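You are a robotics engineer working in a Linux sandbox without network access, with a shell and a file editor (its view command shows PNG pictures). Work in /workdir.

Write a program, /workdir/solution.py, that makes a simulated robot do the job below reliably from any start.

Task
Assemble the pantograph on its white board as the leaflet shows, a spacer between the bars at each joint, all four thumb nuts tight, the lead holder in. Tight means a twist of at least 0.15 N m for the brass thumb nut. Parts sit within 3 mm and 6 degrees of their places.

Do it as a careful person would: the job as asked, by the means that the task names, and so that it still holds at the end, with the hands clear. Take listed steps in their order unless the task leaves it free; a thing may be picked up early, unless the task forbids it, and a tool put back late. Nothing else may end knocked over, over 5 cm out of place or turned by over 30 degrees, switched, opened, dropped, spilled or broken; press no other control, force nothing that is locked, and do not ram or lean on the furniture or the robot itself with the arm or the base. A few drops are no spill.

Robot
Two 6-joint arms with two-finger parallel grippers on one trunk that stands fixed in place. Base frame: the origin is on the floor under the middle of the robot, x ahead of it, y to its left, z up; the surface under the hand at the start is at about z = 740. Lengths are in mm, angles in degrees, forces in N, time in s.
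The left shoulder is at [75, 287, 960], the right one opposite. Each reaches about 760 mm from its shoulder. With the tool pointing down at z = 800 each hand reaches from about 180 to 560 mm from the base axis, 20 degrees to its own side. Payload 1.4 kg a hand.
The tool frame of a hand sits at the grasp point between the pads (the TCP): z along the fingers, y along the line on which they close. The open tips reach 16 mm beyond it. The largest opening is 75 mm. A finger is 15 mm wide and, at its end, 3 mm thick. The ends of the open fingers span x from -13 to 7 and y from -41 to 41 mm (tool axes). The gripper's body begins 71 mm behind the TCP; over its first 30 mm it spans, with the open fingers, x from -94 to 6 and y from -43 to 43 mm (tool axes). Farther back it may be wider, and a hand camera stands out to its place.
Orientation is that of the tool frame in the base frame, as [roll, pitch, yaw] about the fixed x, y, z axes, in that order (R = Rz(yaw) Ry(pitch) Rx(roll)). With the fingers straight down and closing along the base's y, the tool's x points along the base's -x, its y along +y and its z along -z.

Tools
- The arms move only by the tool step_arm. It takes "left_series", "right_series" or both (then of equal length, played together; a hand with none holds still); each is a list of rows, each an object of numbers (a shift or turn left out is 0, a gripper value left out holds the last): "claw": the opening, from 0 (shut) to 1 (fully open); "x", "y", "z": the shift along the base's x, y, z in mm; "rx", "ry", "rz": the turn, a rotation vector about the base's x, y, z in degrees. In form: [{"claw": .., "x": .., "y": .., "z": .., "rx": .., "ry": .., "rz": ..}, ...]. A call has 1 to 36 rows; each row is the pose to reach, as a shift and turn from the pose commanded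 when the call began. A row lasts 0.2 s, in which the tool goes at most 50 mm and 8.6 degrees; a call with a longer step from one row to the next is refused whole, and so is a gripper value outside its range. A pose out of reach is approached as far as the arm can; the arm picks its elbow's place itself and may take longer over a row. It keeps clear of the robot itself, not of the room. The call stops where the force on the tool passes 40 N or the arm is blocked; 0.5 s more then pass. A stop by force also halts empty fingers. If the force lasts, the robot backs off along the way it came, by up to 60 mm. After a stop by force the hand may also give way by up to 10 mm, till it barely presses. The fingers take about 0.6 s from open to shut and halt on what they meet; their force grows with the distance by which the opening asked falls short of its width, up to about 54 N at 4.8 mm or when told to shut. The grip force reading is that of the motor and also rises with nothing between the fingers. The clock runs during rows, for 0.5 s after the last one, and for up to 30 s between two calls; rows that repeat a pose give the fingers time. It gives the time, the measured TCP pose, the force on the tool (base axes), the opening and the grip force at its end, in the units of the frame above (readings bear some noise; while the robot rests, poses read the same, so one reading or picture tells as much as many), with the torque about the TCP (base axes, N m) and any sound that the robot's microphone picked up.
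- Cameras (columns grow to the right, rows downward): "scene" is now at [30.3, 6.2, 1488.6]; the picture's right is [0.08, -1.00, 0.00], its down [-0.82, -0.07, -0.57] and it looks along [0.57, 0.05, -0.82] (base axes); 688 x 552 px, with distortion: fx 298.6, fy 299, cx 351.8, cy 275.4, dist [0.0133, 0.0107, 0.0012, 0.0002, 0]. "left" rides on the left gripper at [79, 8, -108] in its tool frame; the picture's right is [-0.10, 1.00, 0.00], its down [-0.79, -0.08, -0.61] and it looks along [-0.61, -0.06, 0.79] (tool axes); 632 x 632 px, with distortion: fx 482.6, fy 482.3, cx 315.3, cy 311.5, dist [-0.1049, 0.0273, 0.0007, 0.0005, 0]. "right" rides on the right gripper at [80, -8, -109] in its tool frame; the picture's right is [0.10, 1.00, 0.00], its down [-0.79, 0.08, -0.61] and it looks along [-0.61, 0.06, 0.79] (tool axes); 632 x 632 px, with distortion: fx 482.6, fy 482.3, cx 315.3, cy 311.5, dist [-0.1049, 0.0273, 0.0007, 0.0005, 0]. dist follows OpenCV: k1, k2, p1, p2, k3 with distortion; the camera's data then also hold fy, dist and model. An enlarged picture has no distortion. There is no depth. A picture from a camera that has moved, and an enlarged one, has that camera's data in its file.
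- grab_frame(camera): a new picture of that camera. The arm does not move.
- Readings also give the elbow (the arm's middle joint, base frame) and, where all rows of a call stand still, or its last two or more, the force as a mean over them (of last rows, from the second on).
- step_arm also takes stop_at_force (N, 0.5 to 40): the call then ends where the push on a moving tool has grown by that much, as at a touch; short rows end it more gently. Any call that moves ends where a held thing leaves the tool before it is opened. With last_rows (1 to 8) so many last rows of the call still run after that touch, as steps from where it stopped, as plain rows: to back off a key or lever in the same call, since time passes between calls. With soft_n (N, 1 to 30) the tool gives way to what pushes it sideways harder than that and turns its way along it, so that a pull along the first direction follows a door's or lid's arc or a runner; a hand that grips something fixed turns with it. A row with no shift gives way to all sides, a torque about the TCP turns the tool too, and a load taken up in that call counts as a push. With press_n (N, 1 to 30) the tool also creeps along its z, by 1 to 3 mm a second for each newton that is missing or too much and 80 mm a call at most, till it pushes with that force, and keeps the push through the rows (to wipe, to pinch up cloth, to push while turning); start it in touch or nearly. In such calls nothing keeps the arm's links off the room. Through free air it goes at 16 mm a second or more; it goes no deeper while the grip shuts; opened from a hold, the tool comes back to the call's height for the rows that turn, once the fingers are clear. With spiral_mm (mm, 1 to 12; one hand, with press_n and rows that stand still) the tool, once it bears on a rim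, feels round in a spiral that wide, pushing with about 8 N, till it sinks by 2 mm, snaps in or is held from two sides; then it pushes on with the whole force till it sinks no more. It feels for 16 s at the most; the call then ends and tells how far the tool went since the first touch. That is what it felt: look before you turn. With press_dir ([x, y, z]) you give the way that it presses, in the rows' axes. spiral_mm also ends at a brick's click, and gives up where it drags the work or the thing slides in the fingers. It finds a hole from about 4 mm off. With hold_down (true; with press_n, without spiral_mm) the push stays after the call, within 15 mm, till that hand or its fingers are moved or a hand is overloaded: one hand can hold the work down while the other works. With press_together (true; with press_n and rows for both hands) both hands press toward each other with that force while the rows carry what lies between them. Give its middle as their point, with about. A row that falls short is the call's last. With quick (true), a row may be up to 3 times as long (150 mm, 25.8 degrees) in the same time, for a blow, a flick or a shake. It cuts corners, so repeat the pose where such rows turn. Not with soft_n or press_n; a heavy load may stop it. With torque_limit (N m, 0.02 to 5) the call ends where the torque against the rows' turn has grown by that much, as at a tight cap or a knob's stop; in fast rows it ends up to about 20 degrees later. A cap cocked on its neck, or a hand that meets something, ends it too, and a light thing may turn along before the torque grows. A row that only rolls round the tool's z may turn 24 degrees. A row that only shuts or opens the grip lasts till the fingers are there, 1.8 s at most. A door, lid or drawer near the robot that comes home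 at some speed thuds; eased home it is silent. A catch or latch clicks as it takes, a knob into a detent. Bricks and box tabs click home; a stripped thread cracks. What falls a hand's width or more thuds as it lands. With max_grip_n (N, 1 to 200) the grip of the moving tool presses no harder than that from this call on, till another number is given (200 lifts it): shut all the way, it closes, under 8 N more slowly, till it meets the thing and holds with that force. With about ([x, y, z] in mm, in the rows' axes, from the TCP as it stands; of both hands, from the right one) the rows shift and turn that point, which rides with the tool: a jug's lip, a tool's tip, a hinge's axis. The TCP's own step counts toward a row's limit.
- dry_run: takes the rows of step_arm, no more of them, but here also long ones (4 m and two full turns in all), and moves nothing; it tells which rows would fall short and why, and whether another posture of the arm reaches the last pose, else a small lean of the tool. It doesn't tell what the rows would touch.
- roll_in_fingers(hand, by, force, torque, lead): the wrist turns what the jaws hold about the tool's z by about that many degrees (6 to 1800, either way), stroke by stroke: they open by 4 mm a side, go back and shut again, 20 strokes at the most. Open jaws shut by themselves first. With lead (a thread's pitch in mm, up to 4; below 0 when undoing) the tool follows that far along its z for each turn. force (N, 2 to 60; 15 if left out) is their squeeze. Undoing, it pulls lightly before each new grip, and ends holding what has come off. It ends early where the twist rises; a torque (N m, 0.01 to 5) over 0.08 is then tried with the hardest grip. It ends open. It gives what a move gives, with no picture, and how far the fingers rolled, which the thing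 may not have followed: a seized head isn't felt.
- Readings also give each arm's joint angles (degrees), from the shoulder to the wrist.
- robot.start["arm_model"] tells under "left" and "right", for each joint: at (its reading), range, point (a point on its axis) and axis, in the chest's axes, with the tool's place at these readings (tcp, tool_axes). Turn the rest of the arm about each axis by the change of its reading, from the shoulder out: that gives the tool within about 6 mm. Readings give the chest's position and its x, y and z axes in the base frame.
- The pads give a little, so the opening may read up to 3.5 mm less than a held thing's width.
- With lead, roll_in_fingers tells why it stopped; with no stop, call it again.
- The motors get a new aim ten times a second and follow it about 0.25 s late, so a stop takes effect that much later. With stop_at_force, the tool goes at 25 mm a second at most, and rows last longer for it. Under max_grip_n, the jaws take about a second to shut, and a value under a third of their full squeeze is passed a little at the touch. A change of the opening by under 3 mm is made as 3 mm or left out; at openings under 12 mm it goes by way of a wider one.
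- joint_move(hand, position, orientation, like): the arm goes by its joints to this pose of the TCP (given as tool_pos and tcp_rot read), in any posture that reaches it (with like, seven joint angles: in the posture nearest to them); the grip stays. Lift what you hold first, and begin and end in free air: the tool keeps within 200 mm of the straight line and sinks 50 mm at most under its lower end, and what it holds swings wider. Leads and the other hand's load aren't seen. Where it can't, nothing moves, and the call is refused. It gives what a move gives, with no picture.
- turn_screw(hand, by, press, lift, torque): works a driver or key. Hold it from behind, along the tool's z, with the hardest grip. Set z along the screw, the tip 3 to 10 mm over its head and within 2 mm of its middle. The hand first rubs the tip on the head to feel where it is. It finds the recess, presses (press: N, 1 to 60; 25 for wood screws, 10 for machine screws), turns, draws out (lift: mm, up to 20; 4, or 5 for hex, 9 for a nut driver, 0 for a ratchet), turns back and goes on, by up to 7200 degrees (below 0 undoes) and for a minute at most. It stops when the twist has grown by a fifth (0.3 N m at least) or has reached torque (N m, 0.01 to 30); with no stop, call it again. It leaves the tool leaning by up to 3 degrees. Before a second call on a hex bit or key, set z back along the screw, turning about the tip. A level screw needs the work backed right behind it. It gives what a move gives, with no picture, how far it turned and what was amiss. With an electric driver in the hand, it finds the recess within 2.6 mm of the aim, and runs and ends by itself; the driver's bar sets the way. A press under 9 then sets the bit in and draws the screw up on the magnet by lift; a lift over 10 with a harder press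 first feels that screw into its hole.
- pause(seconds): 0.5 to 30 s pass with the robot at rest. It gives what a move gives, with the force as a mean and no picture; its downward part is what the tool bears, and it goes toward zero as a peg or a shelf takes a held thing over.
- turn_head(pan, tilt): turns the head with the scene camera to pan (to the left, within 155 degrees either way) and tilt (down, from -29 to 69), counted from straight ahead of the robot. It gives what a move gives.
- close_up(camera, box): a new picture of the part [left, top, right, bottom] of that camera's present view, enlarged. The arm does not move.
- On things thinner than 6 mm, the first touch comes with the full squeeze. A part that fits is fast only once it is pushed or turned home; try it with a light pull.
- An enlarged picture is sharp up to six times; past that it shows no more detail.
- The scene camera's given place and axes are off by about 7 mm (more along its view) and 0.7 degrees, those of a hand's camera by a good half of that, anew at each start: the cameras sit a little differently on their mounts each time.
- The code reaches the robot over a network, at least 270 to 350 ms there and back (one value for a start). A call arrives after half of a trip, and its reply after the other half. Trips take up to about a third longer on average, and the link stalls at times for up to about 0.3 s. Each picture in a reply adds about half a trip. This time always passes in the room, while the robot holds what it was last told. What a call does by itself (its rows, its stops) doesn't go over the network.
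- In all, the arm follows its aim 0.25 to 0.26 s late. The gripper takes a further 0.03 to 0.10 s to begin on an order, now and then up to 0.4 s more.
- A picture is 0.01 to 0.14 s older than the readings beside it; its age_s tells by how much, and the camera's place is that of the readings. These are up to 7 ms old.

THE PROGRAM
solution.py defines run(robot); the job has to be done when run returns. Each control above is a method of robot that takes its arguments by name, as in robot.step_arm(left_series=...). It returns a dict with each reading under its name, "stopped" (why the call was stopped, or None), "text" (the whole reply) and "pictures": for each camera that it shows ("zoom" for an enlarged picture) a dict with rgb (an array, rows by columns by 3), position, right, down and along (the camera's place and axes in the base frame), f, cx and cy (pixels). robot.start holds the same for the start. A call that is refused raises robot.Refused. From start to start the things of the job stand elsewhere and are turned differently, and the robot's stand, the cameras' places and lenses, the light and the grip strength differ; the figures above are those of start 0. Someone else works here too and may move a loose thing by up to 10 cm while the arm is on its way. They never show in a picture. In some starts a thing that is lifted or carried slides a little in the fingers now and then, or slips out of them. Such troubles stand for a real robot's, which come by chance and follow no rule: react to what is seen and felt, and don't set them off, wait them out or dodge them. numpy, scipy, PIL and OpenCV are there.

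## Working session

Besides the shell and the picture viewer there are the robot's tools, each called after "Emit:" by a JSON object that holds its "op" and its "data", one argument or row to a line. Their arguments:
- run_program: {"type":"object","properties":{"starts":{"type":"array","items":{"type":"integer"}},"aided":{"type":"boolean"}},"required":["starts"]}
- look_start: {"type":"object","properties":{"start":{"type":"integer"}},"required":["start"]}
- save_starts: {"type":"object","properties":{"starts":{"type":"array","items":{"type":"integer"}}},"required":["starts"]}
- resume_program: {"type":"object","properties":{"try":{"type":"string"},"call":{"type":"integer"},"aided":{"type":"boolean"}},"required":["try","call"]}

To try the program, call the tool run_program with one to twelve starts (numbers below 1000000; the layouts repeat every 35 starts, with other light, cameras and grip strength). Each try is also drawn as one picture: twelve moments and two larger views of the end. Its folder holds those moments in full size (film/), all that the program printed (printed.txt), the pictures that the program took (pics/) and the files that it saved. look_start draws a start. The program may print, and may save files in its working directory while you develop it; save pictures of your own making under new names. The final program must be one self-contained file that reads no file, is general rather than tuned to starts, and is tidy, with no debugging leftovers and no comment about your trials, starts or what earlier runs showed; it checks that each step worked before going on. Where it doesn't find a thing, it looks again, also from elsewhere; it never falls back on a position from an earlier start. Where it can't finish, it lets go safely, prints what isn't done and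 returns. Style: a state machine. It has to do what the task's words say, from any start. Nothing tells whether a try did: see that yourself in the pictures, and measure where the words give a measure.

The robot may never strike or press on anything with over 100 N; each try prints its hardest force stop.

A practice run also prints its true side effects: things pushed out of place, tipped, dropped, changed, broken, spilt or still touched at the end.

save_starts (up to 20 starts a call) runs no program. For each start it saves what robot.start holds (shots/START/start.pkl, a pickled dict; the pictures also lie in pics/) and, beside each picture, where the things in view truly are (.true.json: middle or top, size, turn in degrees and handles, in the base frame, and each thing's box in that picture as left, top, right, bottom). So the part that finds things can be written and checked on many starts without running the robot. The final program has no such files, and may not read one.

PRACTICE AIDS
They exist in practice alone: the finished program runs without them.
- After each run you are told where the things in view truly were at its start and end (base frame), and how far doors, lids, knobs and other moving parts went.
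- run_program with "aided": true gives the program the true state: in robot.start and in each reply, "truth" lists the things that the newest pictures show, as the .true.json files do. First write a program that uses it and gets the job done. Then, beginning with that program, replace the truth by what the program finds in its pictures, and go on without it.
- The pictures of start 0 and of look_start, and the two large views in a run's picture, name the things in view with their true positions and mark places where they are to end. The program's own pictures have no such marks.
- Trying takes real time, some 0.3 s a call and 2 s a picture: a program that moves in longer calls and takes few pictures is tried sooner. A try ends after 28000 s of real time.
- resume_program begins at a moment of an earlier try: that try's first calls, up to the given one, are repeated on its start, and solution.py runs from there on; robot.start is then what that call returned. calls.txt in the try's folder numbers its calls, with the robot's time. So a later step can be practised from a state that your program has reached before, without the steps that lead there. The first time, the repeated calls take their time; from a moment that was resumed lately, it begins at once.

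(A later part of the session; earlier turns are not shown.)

Emit:
{"op": "run_program", "data": {
  "starts": [105,140,151,153,154,156,157,158,161,165,167,149],
  "aided": true
}}

```text
start 105: the program ran to its end; ended at 2006 s after 871 calls; force stops 0; side effects: none; picture: runs/036_start105/film.png
truly, at the start (base frame, mm): pantograph board middle [565.0, 92.0, 763.0], turned -95.0 degrees; long brown bar middle [553.0, 375.0, 764.0], turned 0.0 degrees; short pale bar middle [553.0, 435.0, 764.0], turned 0.0 degrees; long blue bar middle [553.0, 493.0, 764.0], turned 0.0 degrees; short pale bar middle [553.0, 317.0, 764.0], turned 0.0 degrees; black pivot middle [652.0, -384.0, 750.0], turned 115.0 degrees; white spacer middle [528.0, -125.0, 759.0], turned -90.0 degrees; black pivot middle [547.0, -333.0, 772.0], turned 102.0 degrees; white spacer middle [528.0, -180.0, 759.0], turned -90.0 degrees; black pivot middle [702.0, -105.0, 772.0], turned -12.0 degrees; white spacer middle [528.0, -235.0, 759.0], turned -90.0 degrees; red tracer pivot middle [631.0, -240.0, 772.0], turned -93.0 degrees; white spacer middle [528.0, -290.0, 759.0], turned -90.0 degrees; green pencil socket middle [654.0, -296.0, 769.0], turned -69.0 degrees; orange lead holder middle [671.0, -235.0, 803.0], turned -90.0 degrees; brass thumb nut middle [448.0, -125.0, 755.0], turned -90.0 degrees
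truly, at the end (base frame, mm): pantograph board middle [566.0, 91.0, 763.0], turned -95.0 degrees; long brown bar middle [578.0, 151.0, 771.0], turned -40.0 degrees; short pale bar middle [531.0, 126.0, 781.0], turned 29.0 degrees; long blue bar middle [567.0, 30.0, 781.0], turned -151.0 degrees; short pale bar middle [525.0, 65.0, 771.0], turned -40.0 degrees; black pivot middle [579.0, 151.0, 773.0], turned 83.0 degrees; black pivot middle [567.0, 30.0, 773.0], turned 84.0 degrees; black pivot middle [663.0, 82.0, 773.0], turned -5.0 degrees; white spacer middle [567.0, 30.0, 776.0], turned -96.0 degrees; red tracer pivot middle [483.0, 99.0, 773.0], turned -96.0 degrees; white spacer middle [483.0, 100.0, 776.0], turned -96.0 degrees; green pencil socket middle [472.0, -22.0, 770.0], turned -6.0 degrees; orange lead holder middle [472.0, -22.0, 801.0], turned -86.0 degrees; brass thumb nut middle [663.0, 82.0, 790.0], turned -86.0 degrees; brass thumb nut middle [579.0, 151.0, 790.0], turned -66.0 degrees; brass thumb nut middle [567.0, 30.0, 790.0], turned -149.0 degrees

start 140: the program ran to its end; ended at 1909 s after 814 calls; force stops 0; side effects: none; picture: runs/036_start140/film.png
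truly, at the start (base frame, mm): pantograph board middle [565.0, 92.0, 763.0], turned -95.0 degrees; long brown bar middle [553.0, 375.0, 764.0], turned 0.0 degrees; short pale bar middle [553.0, 435.0, 764.0], turned 0.0 degrees; long blue bar middle [553.0, 493.0, 764.0], turned 0.0 degrees; short pale bar middle [553.0, 317.0, 764.0], turned 0.0 degrees; white spacer middle [528.0, -125.0, 759.0], turned -90.0 degrees; black pivot middle [547.0, -333.0, 772.0], turned 102.0 degrees; white spacer middle [528.0, -180.0, 759.0], turned -90.0 degrees; black pivot middle [702.0, -105.0, 772.0], turned -12.0 degrees; white spacer middle [528.0, -235.0, 759.0], turned -90.0 degrees; red tracer pivot middle [631.0, -240.0, 772.0], turned -93.0 degrees; white spacer middle [528.0, -290.0, 759.0], turned -90.0 degrees; green pencil socket middle [654.0, -296.0, 769.0], turned -69.0 degrees; orange lead holder middle [670.0, -235.0, 803.0], turned -90.0 degrees; brass thumb nut middle [448.0, -125.0, 755.0], turned -90.0 degrees; brass thumb nut middle [436.0, -172.0, 755.0], turned -70.0 degrees
truly, at the end (base frame, mm): pantograph board middle [566.0, 91.0, 763.0], turned -96.0 degrees; long brown bar middle [578.0, 151.0, 771.0], turned -40.0 degrees; short pale bar middle [530.0, 125.0, 781.0], turned 29.0 degrees; long blue bar middle [567.0, 30.0, 781.0], turned -151.0 degrees; short pale bar middle [525.0, 64.0, 771.0], turned -40.0 degrees; black pivot middle [663.0, 82.0, 773.0], turned -5.0 degrees; black pivot middle [567.0, 30.0, 773.0], turned 83.0 degrees; black pivot middle [579.0, 151.0, 773.0], turned -5.0 degrees; white spacer middle [567.0, 30.0, 776.0], turned -95.0 degrees; red tracer pivot middle [483.0, 99.0, 773.0], turned -97.0 degrees; white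 spacer middle [483.0, 99.0, 776.0], turned -96.0 degrees; green pencil socket middle [472.0, -22.0, 770.0], turned -6.0 degrees; orange lead holder middle [472.0, -22.0, 801.0], turned -76.0 degrees; brass thumb nut middle [663.0, 82.0, 790.0], turned -85.0 degrees; brass thumb nut middle [579.0, 151.0, 790.0], turned -67.0 degrees; brass thumb nut middle [567.0, 30.0, 790.0], turned -154.0 degrees

start 151: the program ran to its end; ended at 1962 s after 836 calls; force stops 0; side effects: none; picture: runs/036_start151/film.png
truly, at the start (base frame, mm): pantograph board middle [586.0, 90.0, 763.0], turned -87.0 degrees; long brown bar middle [553.0, 375.0, 764.0], turned 0.0 degrees; short pale bar middle [553.0, 435.0, 764.0], turned 0.0 degrees; long blue bar middle [553.0, 493.0, 764.0], turned 0.0 degrees; short pale bar middle [553.0, 317.0, 764.0], turned 0.0 degrees; black pivot middle [572.0, -115.0, 772.0], turned 49.0 degrees; white spacer middle [528.0, -125.0, 759.0], turned -90.0 degrees; black pivot middle [640.0, -202.0, 772.0], turned 93.0 degrees; white spacer middle [528.0, -180.0, 759.0], turned -90.0 degrees; black pivot middle [361.0, -170.0, 750.0], turned -88.0 degrees; white spacer middle [528.0, -235.0, 759.0], turned -90.0 degrees; red tracer pivot middle [678.0, -197.0, 772.0], turned -25.0 degrees; white spacer middle [528.0, -290.0, 759.0], turned -90.0 degrees; green pencil socket middle [487.0, -139.0, 769.0], turned -46.0 degrees; orange lead holder middle [670.0, -235.0, 803.0], turned -90.0 degrees; brass thumb nut middle [448.0, -125.0, 755.0], turned -90.0 degrees
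truly, at the end (base frame, mm): pantograph board middle [533.0, 87.0, 763.0], turned -95.0 degrees; long brown bar middle [546.0, 147.0, 771.0], turned -40.0 degrees; short pale bar middle [498.0, 121.0, 781.0], turned 29.0 degrees; long blue bar middle [534.0, 25.0, 781.0], turned -151.0 degrees; short pale bar middle [493.0, 60.0, 771.0], turned -40.0 degrees; black pivot middle [630.0, 77.0, 773.0], turned 85.0 degrees; black pivot middle [546.0, 147.0, 773.0], turned 173.0 degrees; white spacer middle [535.0, 26.0, 776.0], turned -115.0 degrees; black pivot middle [535.0, 26.0, 773.0], turned -6.0 degrees; white spacer middle [545.0, 147.0, 776.0], turned -113.0 degrees; red tracer pivot middle [451.0, 95.0, 773.0], turned -7.0 degrees; green pencil socket middle [439.0, -27.0, 770.0], turned -95.0 degrees; orange lead holder middle [439.0, -27.0, 801.0], turned -24.0 degrees; brass thumb nut middle [630.0, 77.0, 790.0], turned -87.0 degrees; brass thumb nut middle [546.0, 147.0, 790.0], turned -72.0 degrees; brass thumb nut middle [535.0, 26.0, 790.0], turned -153.0 degrees
calibrate: the left camera did not find the board often enough

start 153: the program ran to its end; ended at 1972 s after 898 calls; force stops 0; side effects: none; picture: runs/036_start153/film.png
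truly, at the start (base frame, mm): pantograph board middle [568.0, 145.0, 763.0], turned -90.0 degrees; long brown bar middle [553.0, 425.0, 764.0], turned 0.0 degrees; short pale bar middle [553.0, 485.0, 764.0], turned 0.0 degrees; long blue bar middle [553.0, 543.0, 764.0], turned 0.0 degrees; short pale bar middle [553.0, 367.0, 764.0], turned 0.0 degrees; black pivot middle [667.0, -5.0, 758.0], turned 109.0 degrees; white spacer middle [528.0, -75.0, 759.0], turned -90.0 degrees; black pivot middle [533.0, -276.0, 772.0], turned -27.0 degrees; white spacer middle [528.0, -130.0, 759.0], turned -90.0 degrees; black pivot middle [507.0, -39.0, 772.0], turned 178.0 degrees; white spacer middle [528.0, -185.0, 759.0], turned -90.0 degrees; red tracer pivot middle [679.0, -265.0, 772.0], turned -15.0 degrees; white spacer middle [528.0, -240.0, 759.0], turned -90.0 degrees; green pencil socket middle [588.0, -209.0, 769.0], turned 146.0 degrees; orange lead holder middle [671.0, -185.0, 803.0], turned -90.0 degrees; brass thumb nut middle [448.0, -75.0, 755.0], turned -90.0 degrees
truly, at the end (base frame, mm): pantograph board middle [569.0, 145.0, 763.0], turned -90.0 degrees; long brown bar middle [575.0, 206.0, 771.0], turned -34.0 degrees; short pale bar middle [530.0, 175.0, 781.0], turned 34.0 degrees; long blue bar middle [575.0, 84.0, 781.0], turned -146.0 degrees; short pale bar middle [530.0, 114.0, 771.0], turned -34.0 degrees; black pivot middle [576.0, 84.0, 773.0], turned 88.0 degrees; black pivot middle [576.0, 206.0, 773.0], turned 180.0 degrees; black pivot middle [666.0, 145.0, 773.0], turned -180.0 degrees; white spacer middle [576.0, 84.0, 776.0], turned -108.0 degrees; red tracer pivot middle [485.0, 145.0, 773.0], turned -2.0 degrees; white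 spacer middle [485.0, 145.0, 776.0], turned -106.0 degrees; green pencil socket middle [485.0, 23.0, 770.0], turned 180.0 degrees; orange lead holder middle [485.0, 23.0, 801.0], turned -72.0 degrees; brass thumb nut middle [666.0, 145.0, 790.0], turned -60.0 degrees; brass thumb nut middle [576.0, 206.0, 790.0], turned 87.0 degrees; brass thumb nut middle [576.0, 84.0, 790.0], turned -82.0 degrees

start 154: the program ran to its end; ended at 1818 s after 831 calls; force stops 0; side effects: none; picture: runs/036_start154/film.png
truly, at the start (base frame, mm): pantograph board middle [469.0, 149.0, 763.0], turned -90.0 degrees; long brown bar middle [503.0, 425.0, 764.0], turned 0.0 degrees; short pale bar middle [503.0, 485.0, 764.0], turned 0.0 degrees; long blue bar middle [503.0, 543.0, 764.0], turned 0.0 degrees; short pale bar middle [503.0, 367.0, 764.0], turned 0.0 degrees; black pivot middle [689.0, -250.0, 750.0], turned -123.0 degrees; white spacer middle [478.0, -75.0, 759.0], turned -90.0 degrees; black pivot middle [472.0, -281.0, 772.0], turned 101.0 degrees; white spacer middle [478.0, -130.0, 759.0], turned -90.0 degrees; black pivot middle [685.0, -165.0, 750.0], turned -65.0 degrees; white spacer middle [478.0, -185.0, 759.0], turned -90.0 degrees; red tracer pivot middle [547.0, -229.0, 772.0], turned 10.0 degrees; white spacer middle [478.0, -240.0, 759.0], turned -90.0 degrees; green pencil socket middle [603.0, -140.0, 769.0], turned 130.0 degrees; orange lead holder middle [620.0, -185.0, 803.0], turned -90.0 degrees; brass thumb nut middle [398.0, -75.0, 755.0], turned -90.0 degrees
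truly, at the end (base frame, mm): pantograph board middle [469.0, 149.0, 763.0], turned -90.0 degrees; long brown bar middle [475.0, 211.0, 771.0], turned -34.0 degrees; short pale bar middle [431.0, 180.0, 781.0], turned 34.0 degrees; long blue bar middle [476.0, 89.0, 781.0], turned -146.0 degrees; short pale bar middle [430.0, 119.0, 771.0], turned -33.0 degrees; black pivot middle [475.0, 211.0, 773.0], turned -91.0 degrees; black pivot middle [566.0, 150.0, 773.0], turned 89.0 degrees; black pivot middle [476.0, 88.0, 773.0], turned -2.0 degrees; white spacer middle [476.0, 88.0, 776.0], turned -90.0 degrees; red tracer pivot middle [385.0, 149.0, 773.0], turned 89.0 degrees; white spacer middle [385.0, 149.0, 776.0], turned -89.0 degrees; green pencil socket middle [387.0, 27.0, 770.0], turned -180.0 degrees; orange lead holder middle [387.0, 27.0, 801.0], turned -113.0 degrees; brass thumb nut middle [566.0, 150.0, 790.0], turned -84.0 degrees; brass thumb nut middle [475.0, 211.0, 790.0], turned -84.0 degrees; brass thumb nut middle [476.0, 88.0, 790.0], turned -166.0 degrees

start 156: the program ran to its end; ended at 1833 s after 808 calls; force stops 0; side effects: none; picture: runs/036_start156/film.png
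truly, at the start (base frame, mm): pantograph board middle [520.0, 2.0, 763.0], turned -91.0 degrees; long brown bar middle [503.0, 275.0, 764.0], turned 0.0 degrees; short pale bar middle [503.0, 335.0, 764.0], turned 0.0 degrees; long blue bar middle [503.0, 393.0, 764.0], turned 0.0 degrees; short pale bar middle [503.0, 217.0, 764.0], turned 0.0 degrees; black pivot middle [557.0, -150.0, 758.0], turned -69.0 degrees; white spacer middle [478.0, -225.0, 759.0], turned -90.0 degrees; black pivot middle [615.0, -286.0, 772.0], turned 49.0 degrees; white spacer middle [478.0, -280.0, 759.0], turned -90.0 degrees; black pivot middle [645.0, -236.0, 772.0], turned -105.0 degrees; white spacer middle [478.0, -335.0, 759.0], turned -90.0 degrees; red tracer pivot middle [601.0, -434.0, 772.0], turned 58.0 degrees; white spacer middle [478.0, -390.0, 759.0], turned -90.0 degrees; green pencil socket middle [548.0, -355.0, 769.0], turned 51.0 degrees; orange lead holder middle [620.0, -335.0, 803.0], turned -90.0 degrees; brass thumb nut middle [398.0, -225.0, 755.0], turned -90.0 degrees
truly, at the end (base frame, mm): pantograph board middle [520.0, 2.0, 763.0], turned -91.0 degrees; long brown bar middle [527.0, 63.0, 771.0], turned -35.0 degrees; short pale bar middle [481.0, -28.0, 771.0], turned -35.0 degrees; long blue bar middle [526.0, -59.0, 781.0], turned -147.0 degrees; short pale bar middle [482.0, 33.0, 781.0], turned 33.0 degrees; black pivot middle [526.0, -59.0, 773.0], turned -92.0 degrees; white spacer middle [617.0, 1.0, 776.0], turned -128.0 degrees; black pivot middle [528.0, 62.0, 773.0], turned 179.0 degrees; white spacer middle [526.0, -59.0, 776.0], turned -151.0 degrees; black pivot middle [617.0, 0.0, 773.0], turned -91.0 degrees; white spacer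 middle [436.0, 3.0, 776.0], turned 30.0 degrees; red tracer pivot middle [437.0, 3.0, 773.0], turned 87.0 degrees; white spacer middle [528.0, 63.0, 776.0], turned 49.0 degrees; green pencil socket middle [435.0, -119.0, 771.0], turned 89.0 degrees; orange lead holder middle [435.0, -119.0, 801.0], turned -31.0 degrees; brass thumb nut middle [528.0, 62.0, 790.0], turned -163.0 degrees
fetch: the part slipped out of the fingers

start 157: the program ran to its end; ended at 1599 s after 723 calls; force stops 0; side effects: none; picture: runs/036_start157/film.png
truly, at the start (base frame, mm): pantograph board middle [440.0, 194.0, 763.0], turned -93.0 degrees; long brown bar middle [453.0, 475.0, 764.0], turned 0.0 degrees; short pale bar middle [453.0, 535.0, 764.0], turned 0.0 degrees; long blue bar middle [453.0, 593.0, 764.0], turned 0.0 degrees; short pale bar middle [453.0, 417.0, 764.0], turned 0.0 degrees; black pivot middle [602.0, -212.0, 772.0], turned 26.0 degrees; white spacer middle [428.0, -25.0, 759.0], turned -90.0 degrees; black pivot middle [553.0, -29.0, 772.0], turned 36.0 degrees; white spacer middle [428.0, -80.0, 759.0], turned -90.0 degrees; black pivot middle [309.0, -161.0, 772.0], turned 94.0 degrees; white spacer middle [428.0, -135.0, 759.0], turned -90.0 degrees; red tracer pivot middle [390.0, -280.0, 750.0], turned 98.0 degrees; white spacer middle [428.0, -190.0, 759.0], turned -90.0 degrees; green pencil socket middle [534.0, -149.0, 769.0], turned 170.0 degrees; orange lead holder middle [571.0, -135.0, 803.0], turned -90.0 degrees; brass thumb nut middle [348.0, -25.0, 755.0], turned -90.0 degrees
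truly, at the end (base frame, mm): pantograph board middle [440.0, 194.0, 763.0], turned -93.0 degrees; long brown bar middle [450.0, 255.0, 771.0], turned -37.0 degrees; short pale bar middle [404.0, 226.0, 781.0], turned 31.0 degrees; long blue bar middle [445.0, 133.0, 781.0], turned -149.0 degrees; short pale bar middle [401.0, 165.0, 771.0], turned -37.0 degrees; black pivot middle [444.0, 133.0, 773.0], turned 86.0 degrees; black pivot middle [450.0, 255.0, 773.0], turned -4.0 degrees; white spacer middle [444.0, 133.0, 776.0], turned -13.0 degrees; red tracer pivot middle [357.0, 198.0, 773.0], turned 177.0 degrees; white spacer middle [357.0, 197.0, 776.0], turned -91.0 degrees; green pencil socket middle [352.0, 76.0, 770.0], turned 177.0 degrees; orange lead holder middle [351.0, 76.0, 801.0], turned -59.0 degrees; brass thumb nut middle [537.0, 189.0, 790.0], turned -87.0 degrees; brass thumb nut middle [450.0, 255.0, 790.0], turned -66.0 degrees; brass thumb nut middle [444.0, 133.0, 790.0], turned -66.0 degrees; brass thumb nut middle [357.0, 198.0, 790.0], turned -147.0 degrees

start 158: the program ran to its end; ended at 922 s after 385 calls; force stops 0; side effects: none; picture: runs/036_start158/film.png
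truly, at the start (base frame, mm): pantograph board middle [526.0, 50.0, 763.0], turned -88.0 degrees; long brown bar middle [503.0, 325.0, 764.0], turned 0.0 degrees; short pale bar middle [503.0, 385.0, 764.0], turned 0.0 degrees; long blue bar middle [503.0, 443.0, 764.0], turned 0.0 degrees; short pale bar middle [503.0, 267.0, 764.0], turned 0.0 degrees; black pivot middle [553.0, -175.0, 772.0], turned -82.0 degrees; white spacer middle [478.0, -175.0, 759.0], turned -90.0 degrees; black pivot middle [606.0, -366.0, 772.0], turned 84.0 degrees; white spacer middle [478.0, -230.0, 759.0], turned -90.0 degrees; black pivot middle [682.0, -164.0, 750.0], turned 114.0 degrees; white spacer middle [478.0, -285.0, 759.0], turned -90.0 degrees; red tracer pivot middle [534.0, -219.0, 772.0], turned 7.0 degrees; white spacer middle [478.0, -340.0, 759.0], turned -90.0 degrees; green pencil socket middle [514.0, -387.0, 769.0], turned -107.0 degrees; orange lead holder middle [620.0, -285.0, 803.0], turned -90.0 degrees; brass thumb nut middle [398.0, -175.0, 755.0], turned -90.0 degrees
truly, at the end (base frame, mm): pantograph board middle [526.0, 50.0, 763.0], turned -88.0 degrees; long brown bar middle [502.0, 245.0, 760.0], turned 0.0 degrees; short pale bar middle [490.0, 17.0, 771.0], turned -32.0 degrees; long blue bar middle [504.0, 452.0, 764.0], turned 0.0 degrees; short pale bar middle [494.0, 274.0, 764.0], turned -7.0 degrees; black pivot middle [531.0, 111.0, 773.0], turned -89.0 degrees; white spacer middle [478.0, -175.0, 759.0], turned -90.0 degrees; black pivot middle [623.0, 52.0, 773.0], turned 91.0 degrees; white spacer middle [478.0, -230.0, 759.0], turned -90.0 degrees; black pivot middle [535.0, -11.0, 773.0], turned 92.0 degrees; white spacer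 middle [478.0, -285.0, 759.0], turned -90.0 degrees; red tracer pivot middle [444.0, 47.0, 773.0], turned 2.0 degrees; white spacer middle [478.0, -340.0, 759.0], turned -90.0 degrees; green pencil socket middle [447.0, -75.0, 770.0], turned -88.0 degrees; orange lead holder middle [620.0, -285.0, 803.0], turned -90.0 degrees; brass thumb nut middle [398.0, -175.0, 755.0], turned -90.0 degrees
carry: the part slipped out of the fingers
fetch: the fingers missed the long brown bar
fetch: the fingers missed the long brown bar
fetch: the long brown bar is not where it was
fetch: the long brown bar is not where it was
seek: no long brown bar is to be found that can be taken to its place
fetch: the long brown bar is not where it was
seek: no long brown bar is to be found that can be taken to its place

start 161: the program ran to its end; ended at 1669 s after 731 calls; force stops 0; side effects: none; picture: runs/036_start161/film.png
truly, at the start (base frame, mm): pantograph board middle [449.0, 90.0, 763.0], turned -90.0 degrees; long brown bar middle [453.0, 375.0, 764.0], turned 0.0 degrees; short pale bar middle [453.0, 435.0, 764.0], turned 0.0 degrees; long blue bar middle [453.0, 493.0, 764.0], turned 0.0 degrees; short pale bar middle [453.0, 317.0, 764.0], turned 0.0 degrees; black pivot middle [648.0, -253.0, 750.0], turned 8.0 degrees; white spacer middle [428.0, -125.0, 759.0], turned -90.0 degrees; black pivot middle [387.0, -278.0, 772.0], turned 47.0 degrees; white spacer middle [428.0, -180.0, 759.0], turned -90.0 degrees; black pivot middle [602.0, -324.0, 772.0], turned 89.0 degrees; white spacer middle [428.0, -235.0, 759.0], turned -90.0 degrees; red tracer pivot middle [393.0, -127.0, 772.0], turned 85.0 degrees; white spacer middle [428.0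, -290.0, 759.0], turned -90.0 degrees; green pencil socket middle [488.0, -329.0, 769.0], turned 10.0 degrees; orange lead holder middle [571.0, -235.0, 803.0], turned -90.0 degrees; brass thumb nut middle [348.0, -125.0, 755.0], turned -90.0 degrees
truly, at the end (base frame, mm): pantograph board middle [449.0, 89.0, 763.0], turned -90.0 degrees; long brown bar middle [456.0, 150.0, 771.0], turned -34.0 degrees; short pale bar middle [411.0, 119.0, 781.0], turned 35.0 degrees; long blue bar middle [456.0, 28.0, 781.0], turned -146.0 degrees; short pale bar middle [411.0, 58.0, 771.0], turned -34.0 degrees; black pivot middle [457.0, 28.0, 773.0], turned -92.0 degrees; black pivot middle [456.0, 150.0, 773.0], turned 89.0 degrees; white spacer middle [455.0, 150.0, 776.0], turned -10.0 degrees; black pivot middle [546.0, 90.0, 773.0], turned 90.0 degrees; white spacer middle [457.0, 29.0, 776.0], turned -131.0 degrees; red tracer pivot middle [366.0, 89.0, 773.0], turned 89.0 degrees; white spacer middle [366.0, 88.0, 776.0], turned -105.0 degrees; green pencil socket middle [367.0, -33.0, 770.0], turned -180.0 degrees; orange lead holder middle [367.0, -33.0, 801.0], turned -58.0 degrees; brass thumb nut middle [546.0, 90.0, 790.0], turned -81.0 degrees; brass thumb nut middle [456.0, 150.0, 790.0], turned 69.0 degrees

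start 165: the program ran to its end; ended at 2011 s after 888 calls; force stops 0; side effects: none; picture: runs/036_start165/film.png
truly, at the start (base frame, mm): pantograph board middle [527.0, 36.0, 763.0], turned -93.0 degrees; long brown bar middle [553.0, 325.0, 764.0], turned 0.0 degrees; short pale bar middle [553.0, 385.0, 764.0], turned 0.0 degrees; long blue bar middle [553.0, 443.0, 764.0], turned 0.0 degrees; short pale bar middle [553.0, 267.0, 764.0], turned 0.0 degrees; black pivot middle [694.0, -98.0, 750.0], turned 168.0 degrees; white spacer middle [528.0, -175.0, 759.0], turned -90.0 degrees; black pivot middle [611.0, -351.0, 772.0], turned 101.0 degrees; white spacer middle [528.0, -230.0, 759.0], turned -90.0 degrees; black pivot middle [696.0, -227.0, 772.0], turned 31.0 degrees; white spacer middle [528.0, -285.0, 759.0], turned -90.0 degrees; red tracer pivot middle [530.0, -435.0, 750.0], turned -98.0 degrees; orange lead holder middle [670.0, -285.0, 803.0], turned -90.0 degrees; brass thumb nut middle [448.0, -175.0, 755.0], turned -90.0 degrees; brass thumb nut middle [444.0, -218.0, 755.0], turned 125.0 degrees; brass thumb nut middle [456.0, -292.0, 755.0], turned 11.0 degrees
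truly, at the end (base frame, mm): pantograph board middle [527.0, 36.0, 763.0], turned -93.0 degrees; long brown bar middle [536.0, 97.0, 771.0], turned -37.0 degrees; short pale bar middle [490.0, 69.0, 781.0], turned 31.0 degrees; long blue bar middle [530.0, -24.0, 781.0], turned -149.0 degrees; short pale bar middle [487.0, 8.0, 771.0], turned -37.0 degrees; black pivot middle [530.0, -25.0, 773.0], turned 175.0 degrees; black pivot middle [624.0, 31.0, 773.0], turned 177.0 degrees; white spacer middle [530.0, -24.0, 776.0], turned -93.0 degrees; black pivot middle [537.0, 97.0, 773.0], turned 85.0 degrees; white spacer middle [443.0, 41.0, 776.0], turned -52.0 degrees; red tracer pivot middle [444.0, 41.0, 773.0], turned 86.0 degrees; green pencil socket middle [438.0, -81.0, 770.0], turned -3.0 degrees; orange lead holder middle [438.0, -81.0, 801.0], turned -93.0 degrees; brass thumb nut middle [624.0, 31.0, 790.0], turned -90.0 degrees; brass thumb nut middle [537.0, 97.0, 790.0], turned 66.0 degrees; brass thumb nut middle [444.0, 41.0, 790.0], turned -25.0 degrees
fetch: the part slipped out of the fingers

start 167: the program ran to its end; ended at 1795 s after 808 calls; force stops 0; side effects: none; picture: runs/036_start167/film.png
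truly, at the start (base frame, mm): pantograph board middle [480.0, 96.0, 763.0], turned -84.0 degrees; long brown bar middle [503.0, 375.0, 764.0], turned 0.0 degrees; short pale bar middle [503.0, 435.0, 764.0], turned 0.0 degrees; long blue bar middle [503.0, 493.0, 764.0], turned 0.0 degrees; short pale bar middle [503.0, 317.0, 764.0], turned 0.0 degrees; black pivot middle [690.0, -175.0, 750.0], turned 156.0 degrees; white spacer middle [478.0, -125.0, 759.0], turned -90.0 degrees; black pivot middle [513.0, -211.0, 772.0], turned -163.0 degrees; white spacer middle [478.0, -180.0, 759.0], turned -90.0 degrees; black pivot middle [685.0, -121.0, 750.0], turned -118.0 degrees; white spacer middle [478.0, -235.0, 759.0], turned -90.0 degrees; red tracer pivot middle [619.0, -181.0, 772.0], turned -159.0 degrees; white spacer middle [478.0, -290.0, 759.0], turned -90.0 degrees; green pencil socket middle [508.0, -327.0, 769.0], turned 158.0 degrees; orange lead holder middle [621.0, -235.0, 803.0], turned -90.0 degrees; brass thumb nut middle [398.0, -125.0, 755.0], turned -90.0 degrees
truly, at the end (base frame, mm): pantograph board middle [480.0, 96.0, 763.0], turned -84.0 degrees; long brown bar middle [481.0, 157.0, 771.0], turned -28.0 degrees; short pale bar middle [439.0, 122.0, 781.0], turned 40.0 degrees; long blue bar middle [493.0, 36.0, 781.0], turned -140.0 degrees; short pale bar middle [445.0, 61.0, 771.0], turned -28.0 degrees; black pivot middle [481.0, 157.0, 773.0], turned -86.0 degrees; white spacer middle [577.0, 105.0, 776.0], turned -66.0 degrees; black pivot middle [577.0, 106.0, 773.0], turned -85.0 degrees; white spacer middle [494.0, 36.0, 776.0], turned -102.0 degrees; black pivot middle [493.0, 36.0, 773.0], turned -176.0 degrees;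 white spacer middle [481.0, 157.0, 776.0], turned -103.0 degrees; red tracer pivot middle [398.0, 87.0, 773.0], turned -86.0 degrees; white spacer middle [398.0, 86.0, 776.0], turned -83.0 degrees; green pencil socket middle [410.0, -34.0, 770.0], turned -174.0 degrees; orange lead holder middle [410.0, -34.0, 801.0], turned -25.0 degrees; brass thumb nut middle [577.0, 106.0, 790.0], turned -77.0 degrees
fetch: the fingers missed the black pivot
fetch: the fingers missed the black pivot

start 149: the program ran to its end; ended at 2068 s after 870 calls; force stops 0; side effects: none; picture: runs/036_start149/film.png
truly, at the start (base frame, mm): pantograph board middle [568.0, -5.0, 763.0], turned -90.0 degrees; long brown bar middle [553.0, 275.0, 764.0], turned 0.0 degrees; short pale bar middle [553.0, 335.0, 764.0], turned 0.0 degrees; long blue bar middle [553.0, 393.0, 764.0], turned 0.0 degrees; short pale bar middle [553.0, 217.0, 764.0], turned 0.0 degrees; black pivot middle [720.0, -226.0, 767.0], turned 129.0 degrees; white spacer middle [528.0, -225.0, 759.0], turned -90.0 degrees; black pivot middle [612.0, -426.0, 772.0], turned -173.0 degrees; white spacer middle [528.0, -280.0, 759.0], turned -90.0 degrees; black pivot middle [426.0, -148.0, 750.0], turned 160.0 degrees; white spacer middle [528.0, -335.0, 759.0], turned -90.0 degrees; red tracer pivot middle [562.0, -430.0, 772.0], turned -179.0 degrees; white spacer middle [528.0, -390.0, 759.0], turned -90.0 degrees; green pencil socket middle [595.0, -231.0, 769.0], turned -85.0 degrees; orange lead holder middle [670.0, -335.0, 803.0], turned -90.0 degrees; brass thumb nut middle [448.0, -225.0, 755.0], turned -90.0 degrees
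truly, at the end (base frame, mm): pantograph board middle [569.0, -5.0, 763.0], turned -90.0 degrees; long brown bar middle [575.0, 56.0, 771.0], turned -34.0 degrees; short pale bar middle [531.0, -35.0, 771.0], turned -35.0 degrees; long blue bar middle [575.0, -66.0, 781.0], turned -146.0 degrees; short pale bar middle [531.0, 26.0, 781.0], turned 34.0 degrees; black pivot middle [576.0, -66.0, 773.0], turned 90.0 degrees; white spacer middle [576.0, 56.0, 776.0], turned -90.0 degrees; black pivot middle [666.0, -5.0, 773.0], turned -90.0 degrees; black pivot middle [576.0, 56.0, 773.0], turned 0.0 degrees; white spacer middle [665.0, -5.0, 776.0], turned -105.0 degrees; red tracer pivot middle [486.0, -5.0, 773.0], turned -91.0 degrees; white spacer middle [576.0, -66.0, 776.0], turned 31.0 degrees; green pencil socket middle [486.0, -127.0, 770.0], turned -90.0 degrees; orange lead holder middle [486.0, -127.0, 801.0], turned -91.0 degrees; brass thumb nut middle [576.0, -66.0, 790.0], turned -160.0 degrees; brass thumb nut middle [576.0, 56.0, 790.0], turned -138.0 degrees
```

```bash
cd /workdir; grep -n -E "TROUBLE|FETCH|CARRY|==|loose|load|gripped|seen long brown|TEXT" runs/036_start158/log.txt | sed -n '/FETCH long brown/,$p' | cut -c1-260 | head -120
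```

```text
294:[218 427s] FETCH long brown bar from anchor to top left cost 0.2 at [507.7 332.1 766.1] lean 9.91 width 22 skew 0 slack 0.0 roll 0.0 margin 49.43
297:[220 437s] loose long brown bar [ 0.5 -0.4 -0.1 -0.   0.  -0.1] 1.0 435 truth [503.0, 325.0, 764.0] tilt 0 yaw 0.0 d [-1.7 -0.6 -0. ] mytilt 0.1
298:[223 443s] gripped 21.1 [-0.1 -0.7  0.5  0.1 -0.1  0.1]
300:[225 445s] load long brown bar [-0.3  0.  -0.1  0.   0.1  0.1] 1.0 361 truth [502.0, 325.0, 808.0] tilt 0 yaw 0.0 d [-1.5 -1.1  0.7] mytilt 0.4
301:[225 445s] == CARRY real 809 cpu 68
302:[225 445s] CARRY True [537.  118.3 773. ] lean 10.05
303:[226 448s] TEXT step_arm ['stopped in row 6 (left hand): the held thing left the tool; the commanded pose is now the measured one']
304:[226 448s] TROUBLE CARRY the part slipped out of the fingers
305:[226 448s] == RECOVER real 812 cpu 68
306:[228 450s] == SURVEY real 814 cpu 68
316:[234 456s]   seen long brown bar 0.77 [515.4 257.1 772. ] 0.04 0.56 False
335:[234 456s] == CHOOSE real 846 cpu 84
336:[234 456s] == FETCH real 846 cpu 84
337:[234 456s] FETCH long brown bar from anchor to top left cost 0.75 at [515.4 257.1 772. ] lean 9.96 width 22 skew 0 slack 0.0 roll -0.0 margin 50.72
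342:[236 479s] loose long brown bar [ 5.2  0.6 -5.3 -6.1 -2.9  0.3] 0.74 446 truth [511.0, 251.0, 768.0] tilt 23 yaw 0.0 d [ 3.1 -0.5 -3.2] mytilt 6.8
343:[236 479s] == CHOOSE real 864 cpu 86
344:[236 479s] == FETCH real 864 cpu 87
345:[236 479s] FETCH long brown bar from anchor to top left cost 1.75 at [520.6 257.8 766.8] lean 14.21 width 22 skew 0 slack 0.0 roll -0.11 margin 61.13
348:[238 484s] loose long brown bar [-0.8 -1.4  0.1  0.3  2.6 -0.6] 0.78 341 truth [511.0, 251.0, 768.0] tilt 23 yaw 0.0 d [ 2.3 -1.9 -3.1] mytilt 5.8
352:[244 494s] gripped 5.1 [-0.2 -4.5 -0.1 -1.2 -0.   0. ]
353:[245 495s] TROUBLE FETCH the fingers missed the long brown bar
354:[245 495s] == RECOVER real 884 cpu 87
355:[245 495s] == SURVEY real 884 cpu 87
367:[251 500s]   seen long brown bar 0.52 [484.6 243.3 784. ] 0.01 2.11 False
368:[251 500s]   seen long brown bar 0.37 [453.6 589.5 745. ] 0.01 178.72 False
369:[251 500s]   seen long brown bar 0.34 [ 480.5 -485.9  745. ] 0.01 1.45 False
370:[251 500s]   seen long brown bar 0.34 [ 679.5 -484.9  745. ] 0.03 1.4 False
371:[251 500s]   seen long brown bar 0.33 [ 625.8 -485.2  745.1] 0.02 1.43 False
372:[251 500s]   seen long brown bar 0.33 [ 528.3 -485.6  745. ] 0.01 1.37 False
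373:[251 500s]   seen long brown bar 0.31 [477.2 589.6 745.1] 0.06 1.64 False
387:[251 500s] == CHOOSE real 926 cpu 110
388:[251 500s] == FETCH real 927 cpu 111
389:[251 500s] FETCH long brown bar from anchor to top left cost 2.43 at [519.9 256.4 766.8] lean 28.82 width 22 skew 0 slack 0.0 roll -0.1 margin 52.43
394:[253 531s] loose long brown bar [ 6.4 -1.2  0.5 -1.7  0.1 -0.1] 0.56 326 truth [502.0, 241.0, 760.0] tilt 90 yaw 0.0 d [17.7  6.9  5.4] mytilt 7.5
397:[258 542s] gripped 4.9 [ 1.2 -0.2  0.3 -0.3 -0.3 -0.3]
398:[259 543s] TROUBLE FETCH the fingers missed the long brown bar
399:[259 543s] == RECOVER real 962 cpu 113
400:[259 543s] == SURVEY real 962 cpu 113
411:[265 549s]   seen long brown bar 0.59 [502.8 242.7 779. ] 0.11 0.51 False
412:[265 549s]   seen long brown bar 0.37 [458.6 588.7 745. ] 0.01 178.57 False
413:[265 549s]   seen long brown bar 0.36 [468.4 589.1 745. ] 0.02 178.58 False
414:[265 549s]   seen long brown bar 0.36 [ 480.6 -485.8  745. ] 0.01 1.45 False
415:[265 549s]   seen long brown bar 0.34 [ 522.8 -485.6  745.1] 0.05 1.43 False
416:[265 549s]   seen long brown bar 0.33 [ 643.  -485.1  745. ] 0.02 1.43 False
417:[265 549s]   seen long brown bar 0.33 [ 562.8 -485.4  745. ] 0.03 -0.93 False
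429:[265 549s] == CHOOSE real 994 cpu 127
430:[265 549s] == FETCH real 994 cpu 127
431:[265 549s] FETCH long brown bar from anchor to top left cost 0.84 at [502.8 242.7 779. ] lean 10.01 width 22 skew 0 slack 0.0 roll -0.0 margin 54.31
436:[267 571s] loose long brown bar [-0.  -9.8  0.1 -0.  -0.  -0. ] 0.54 596 truth [502.0, 245.0, 760.0] tilt 90 yaw 0.0 d [ -5.7 -19.3  17.1] mytilt 0.1
437:[269 575s]   seen long brown bar 0.39 [503.7 261.8 779. ] 0.02 0.6 False
438:[269 575s] TROUBLE FETCH the long brown bar is not where it was
439:[269 575s] == RECOVER real 1017 cpu 132
440:[269 575s] == SURVEY real 1017 cpu 132
450:[275 583s]   seen long brown bar 0.6 [493.1 242.8 778.6] 0.12 0.48 False
451:[275 583s]   seen long brown bar 0.38 [439.7 578.6 759.8] 8.42 3.93 False
452:[275 583s]   seen long brown bar 0.35 [ 493.4 -485.6  745.1] 0.05 -0.85 False
453:[275 583s]   seen long brown bar 0.34 [ 545.3 -485.6  745. ] 0.02 1.41 False
454:[275 583s]   seen long brown bar 0.34 [477.2 587.3 745. ] 0.04 0.16 False
455:[275 583s]   seen long brown bar 0.34 [ 543.7 -485.6  745. ] 0.01 1.41 False
456:[275 583s]   seen long brown bar 0.34 [ 577.5 -485.5  745. ] 0.01 1.43 False
468:[275 583s] == CHOOSE real 1053 cpu 148
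469:[275 583s] == FETCH real 1053 cpu 148
470:[275 583s] FETCH long brown bar from anchor to top left cost 0.9 at [493.1 242.8 778.6] lean 20.06 width 22 skew 0 slack 0.0 roll -0.0 margin 58.58
475:[277 608s] loose long brown bar [-2.5 -4.1 -0.5 -0.   0.  -0.1] 0.49 498 truth [502.0, 245.0, 760.0] tilt 90 yaw 0.0 d [-17.9 -13.6  16. ] mytilt 0.1
476:[279 612s]   seen long brown bar 0.47 [498.3 259.3 779. ] 0.04 0.55 False
477:[279 612s] TROUBLE FETCH the long brown bar is not where it was
478:[279 612s] == RECOVER real 1078 cpu 152
479:[279 612s] == SURVEY real 1078 cpu 152
489:[285 620s]   seen long brown bar 0.61 [503.6 242.4 777.5] 0.03 -0.1 False
490:[285 620s]   seen long brown bar 0.38 [458.7 589.6 745. ] 0.01 -1.26 False
491:[285 620s]   seen long brown bar 0.35 [ 480.5 -485.7  745. ] 0.01 1.41 False
492:[285 620s]   seen long brown bar 0.34 [470.9 587.4 745. ] 0.02 0.2 False
493:[285 620s]   seen long brown bar 0.34 [ 548.8 -485.6  745. ] 0.01 -0.89 False
494:[285 620s]   seen long brown bar 0.34 [ 579.6 -485.4  745. ] 0.0 -0.89 False
495:[285 620s]   seen long brown bar 0.33 [ 543.8 -485.7  745. ] 0.01 -0.89 False
507:[285 620s] == CHOOSE real 1116 cpu 170
508:[285 620s] == FETCH real 1117 cpu 170
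509:[285 620s] FETCH short pale bar from tracer to right left cost 0.22 at [495.2 276.1 773.1] lean 9.86 width 22 skew 0 slack 0.0 roll 0.0 margin 49.65
513:[287 645s] loose short pale bar [-3.5 -5.4 -7.4 -0.   0.2  3.7] 1.0 451 truth [494.0, 274.0, 764.0] tilt 0 yaw -7.0 d [-1.2 -0.4 -0.3] mytilt 0.1
514:[287 645s] == CHOOSE real 1136 cpu 172
515:[287 645s] == FETCH real 1136 cpu 172
516:[287 645s] FETCH short pale bar from tracer to right left cost 0.22 at [508.8 400.5 766. ] lean 9.96 width 22 skew 0 slack 0.0 roll 0.0 margin 47.28
519:[289 650s] loose short pale bar [-0.9 -0.1 -0.3 -0.   0.1  0. ] 1.0 451 truth [504.0, 394.0, 764.0] tilt 0 yaw 0.0 d [-1.5 -0.5 -0.2] mytilt 0.1
520:[292 656s] gripped 21.1 [ 0.6  0.2  0.4 -0.1  0.1  0.1]
522:[294 657s] load short pale bar [-0.8  0.  -0.4  0.  -0.2  0.1] 0.99 324 truth [505.0, 394.0, 809.0] tilt 0 yaw 0.0 d [-2.  -0.1  0.7] mytilt 0.1
523:[294 657s] == CARRY real 1153 cpu 173
524:[294 657s] CARRY True [494.9  25.4 773. ] lean 9.84
526:[296 662s] load short pale bar [ 0.   0.  -0.1  0.   0.1  0. ] 1.0 324 truth [490.0, 18.0, 816.0] tilt 0 yaw -33.0 d [ 0.1  1.2 -0.7] mytilt 0.4
527:[296 662s] == INSERT real 1162 cpu 173
541:[305 675s] load short pale bar [-0. -0.  0. -0. -0. -0.] 1.0 324 truth [489.0, 18.0, 793.0] tilt 0 yaw -32.0 d [ 0.9 -0.3 -0.3] mytilt 0.1
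544:[307 678s] load short pale bar [-0.  0.  0.  0. -0. -0.] 0.93 324 truth [490.0, 17.0, 785.0] tilt 0 yaw -32.0 d [ 0.2  0.  -0.1] mytilt 0.1
547:[309 681s] load short pale bar [-0. -0.  0.  0.  0. -0.] 0.93 324 truth [490.0, 17.0, 779.0] tilt 0 yaw -32.0 d [ 0.2  0.4 -0.2] mytilt 0.0
550:[311 684s] load short pale bar [ 0.  0. -0.  0.  0.  0.] 0.93 324 truth [490.0, 17.0, 771.0] tilt 0 yaw -32.0 d [0.3 0.1 0. ] mytilt 0.0
553:[315 690s] == CHECK real 1218 cpu 176
558:[318 692s] == CHOOSE real 1225 cpu 176
559:[318 692s] == SEEK real 1225 cpu 176
560:[327 716s]   seen long brown bar 0.45 [423.   -0.2 826.4] 22.0 -32.94 False
561:[327 716s]   seen long brown bar 0.34 [502.7 -10.3 782.5] 0.01 138.7 False
562:[327 716s]   seen long brown bar 0.33 [468.4  23.8 779. ] 0.01 145.94 False
563:[327 716s]   seen long brown bar 0.33 [519.4 -26.1 783.5] 0.0 138.77 False
564:[329 727s]   seen long brown bar 0.55 [ 698.  -467.8  789.3] 22.76 165.47 False
565:[329 727s]   seen long brown bar 0.46 [ 730.7 -483.6  745. ] 0.02 1.18 False
566:[329 727s]   seen long brown bar 0.43 [ 808. -482.  745.] 0.01 1.76 False
567:[331 734s]   seen long brown bar 0.48 [ 490.6 -487.3  745. ] 0.02 0.96 False
568:[331 734s]   seen long brown bar 0.45 [ 571.8 -487.5  745. ] 0.02 179.2 False
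569:[331 734s]   seen long brown bar 0.44 [ 442.3 -487.4  745. ] 0.01 179.5 False
570:[331 734s]   seen long brown bar 0.41 [ 392.9 -488.   745. ] 0.02 1.12 False
571:[334 749s]   seen long brown bar 0.62 [523.9 246.2 771.6] 9.01 2.66 False
572:[334 749s]   seen long brown bar 0.61 [529.5 240.1 795.4] 19.49 9.02 False
573:[334 749s]   seen long brown bar 0.5 [570.8 248.2 766. ] 0.1 0.49 False
574:[334 749s]   seen long brown bar 0.43 [585.4 244.  782.6] 0.05 0.5 False
575:[334 749s]   seen long brown bar 0.34 [599.3 237.  793.7] 7.87 175.93 False
576:[336 759s]   seen long brown bar 0.57 [499.6 249.4 766. ] 0.03 0.38 False
577:[338 764s]   seen long brown bar 0.44 [510.8 257.6 772.1] 0.05 174.04 False
578:[338 764s]   seen long brown bar 0.41 [531.4 254.4 766. ] 0.03 174.02 False
579:[338 764s]   seen long brown bar 0.39 [551.5 253.4 772. ] 0.04 174.13 False
580:[340 772s]   seen long brown bar 0.44 [493.4 258.5 766. ] 0.06 173.25 False
581:[340 772s]   seen long brown bar 0.41 [476.9 260.5 766. ] 0.05 173.24 False
582:[342 779s]   seen long brown bar 0.37 [492.6 505.9 768.8] 16.64 -62.27 False
583:[342 779s]   seen long brown bar 0.35 [505.5 590.8 745. ] 0.01 0.3 False
```

View /workdir/runs/036_start158/film.png

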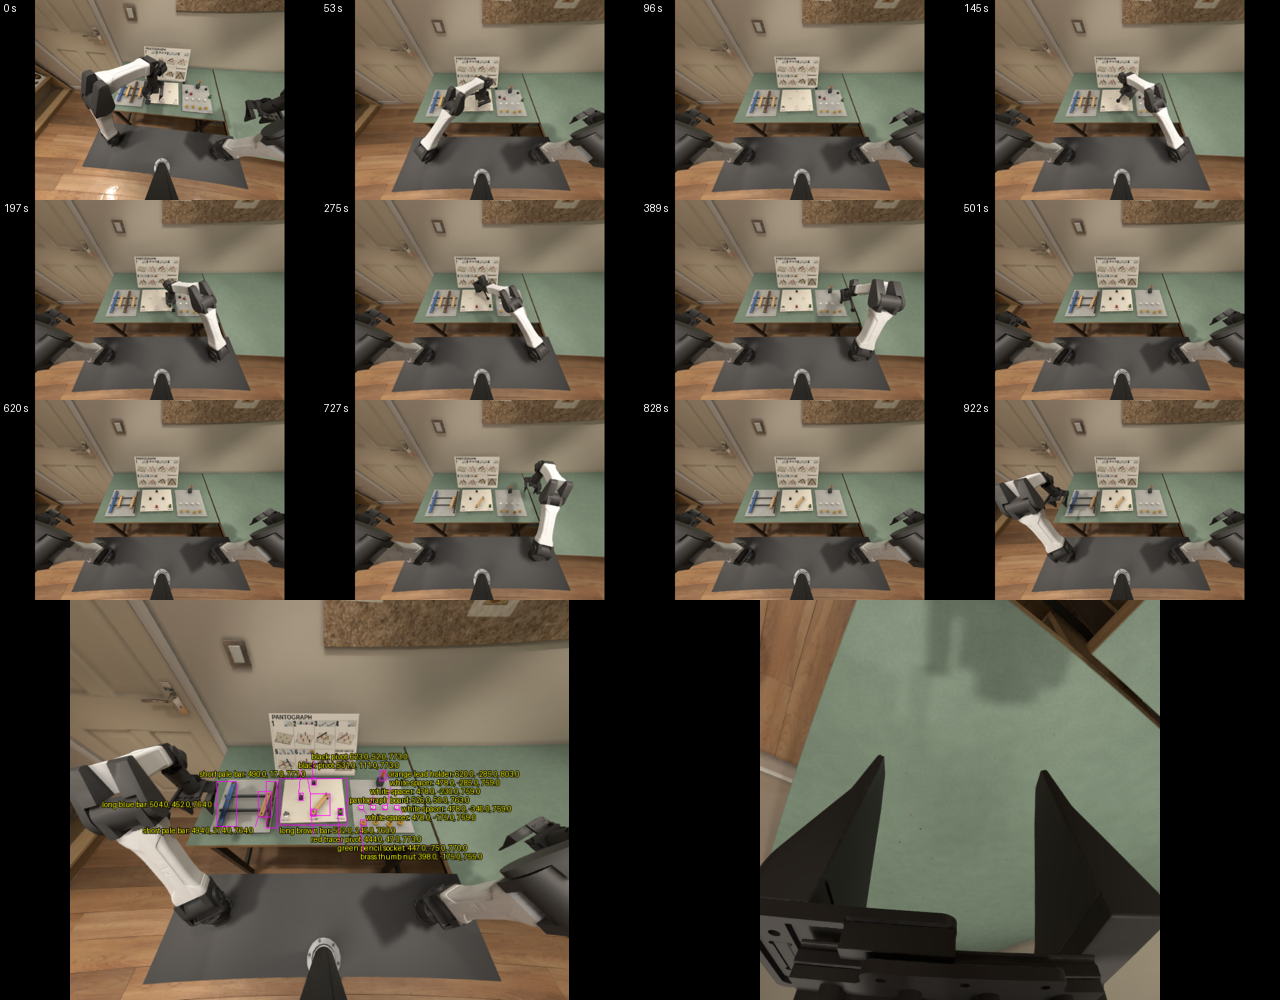

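```bash
cd /workdir; cat src/ovs.py; ls runs/036_start158/ov_02[2-9]* | xargs -n1 basename | tr '\n' ' '; python3 src/ovs.py 036_start158 3 0.9 225 236 238 253 267 269
```

```text
import sys,glob,cv2,numpy as np
sys.path.insert(0,'/workdir/dev')
run,cols,scale=sys.argv[1],int(sys.argv[2]),float(sys.argv[3])
ims=[]
for n in sys.argv[4:]:
    num=''.join(c for c in n if c.isdigit()); suf=n[len(num):]
    fs=sorted(glob.glob(f'/workdir/runs/{run}*/ov_{int(num):04d}{suf}.jpg')) or sorted(glob.glob(f'/workdir/runs/{run}*/ov_{int(num):04d}*.jpg'))
    im=cv2.imread(fs[0]); im=cv2.resize(im,(int(632*scale),int(632*scale*im.shape[0]/im.shape[1])),interpolation=cv2.INTER_AREA)
    cv2.putText(im,n,(4,16),0,0.55,(0,255,255),2); ims.append(im)
h=max(i.shape[0] for i in ims); w=ims[0].shape[1]
out=np.zeros((h*((len(ims)-1)//cols+1),w*cols,3),np.uint8)
for k,i in enumerate(ims): out[k//cols*h:k//cols*h+i.shape[0],k%cols*w:k%cols*w+w]=i
cv2.imwrite('/tmp/m.png',out)
ov_0220.jpg ov_0225.jpg ov_0234s19.jpg ov_0234s63.jpg ov_0234s66.jpg ov_0234s72.jpg ov_0236.jpg ov_0238.jpg ov_0251s19.jpg ov_0251s63.jpg ov_0251s66.jpg ov_0251s72.jpg ov_0253.jpg ov_0265s19.jpg ov_0265s63.jpg ov_0265s66.jpg ov_0265s72.jpg ov_0267.jpg ov_0269.jpg ov_0275s19.jpg ov_0275s63.jpg ov_0275s66.jpg ov_0275s72.jpg ov_0277.jpg ov_0279.jpg ov_0285s19.jpg ov_0285s63.jpg ov_0285s66.jpg ov_0285s72.jpg ov_0287.jpg ov_0289.jpg ov_0294.jpg ov_0296.jpg ov_0297.jpg ov_0299.jpg 
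```

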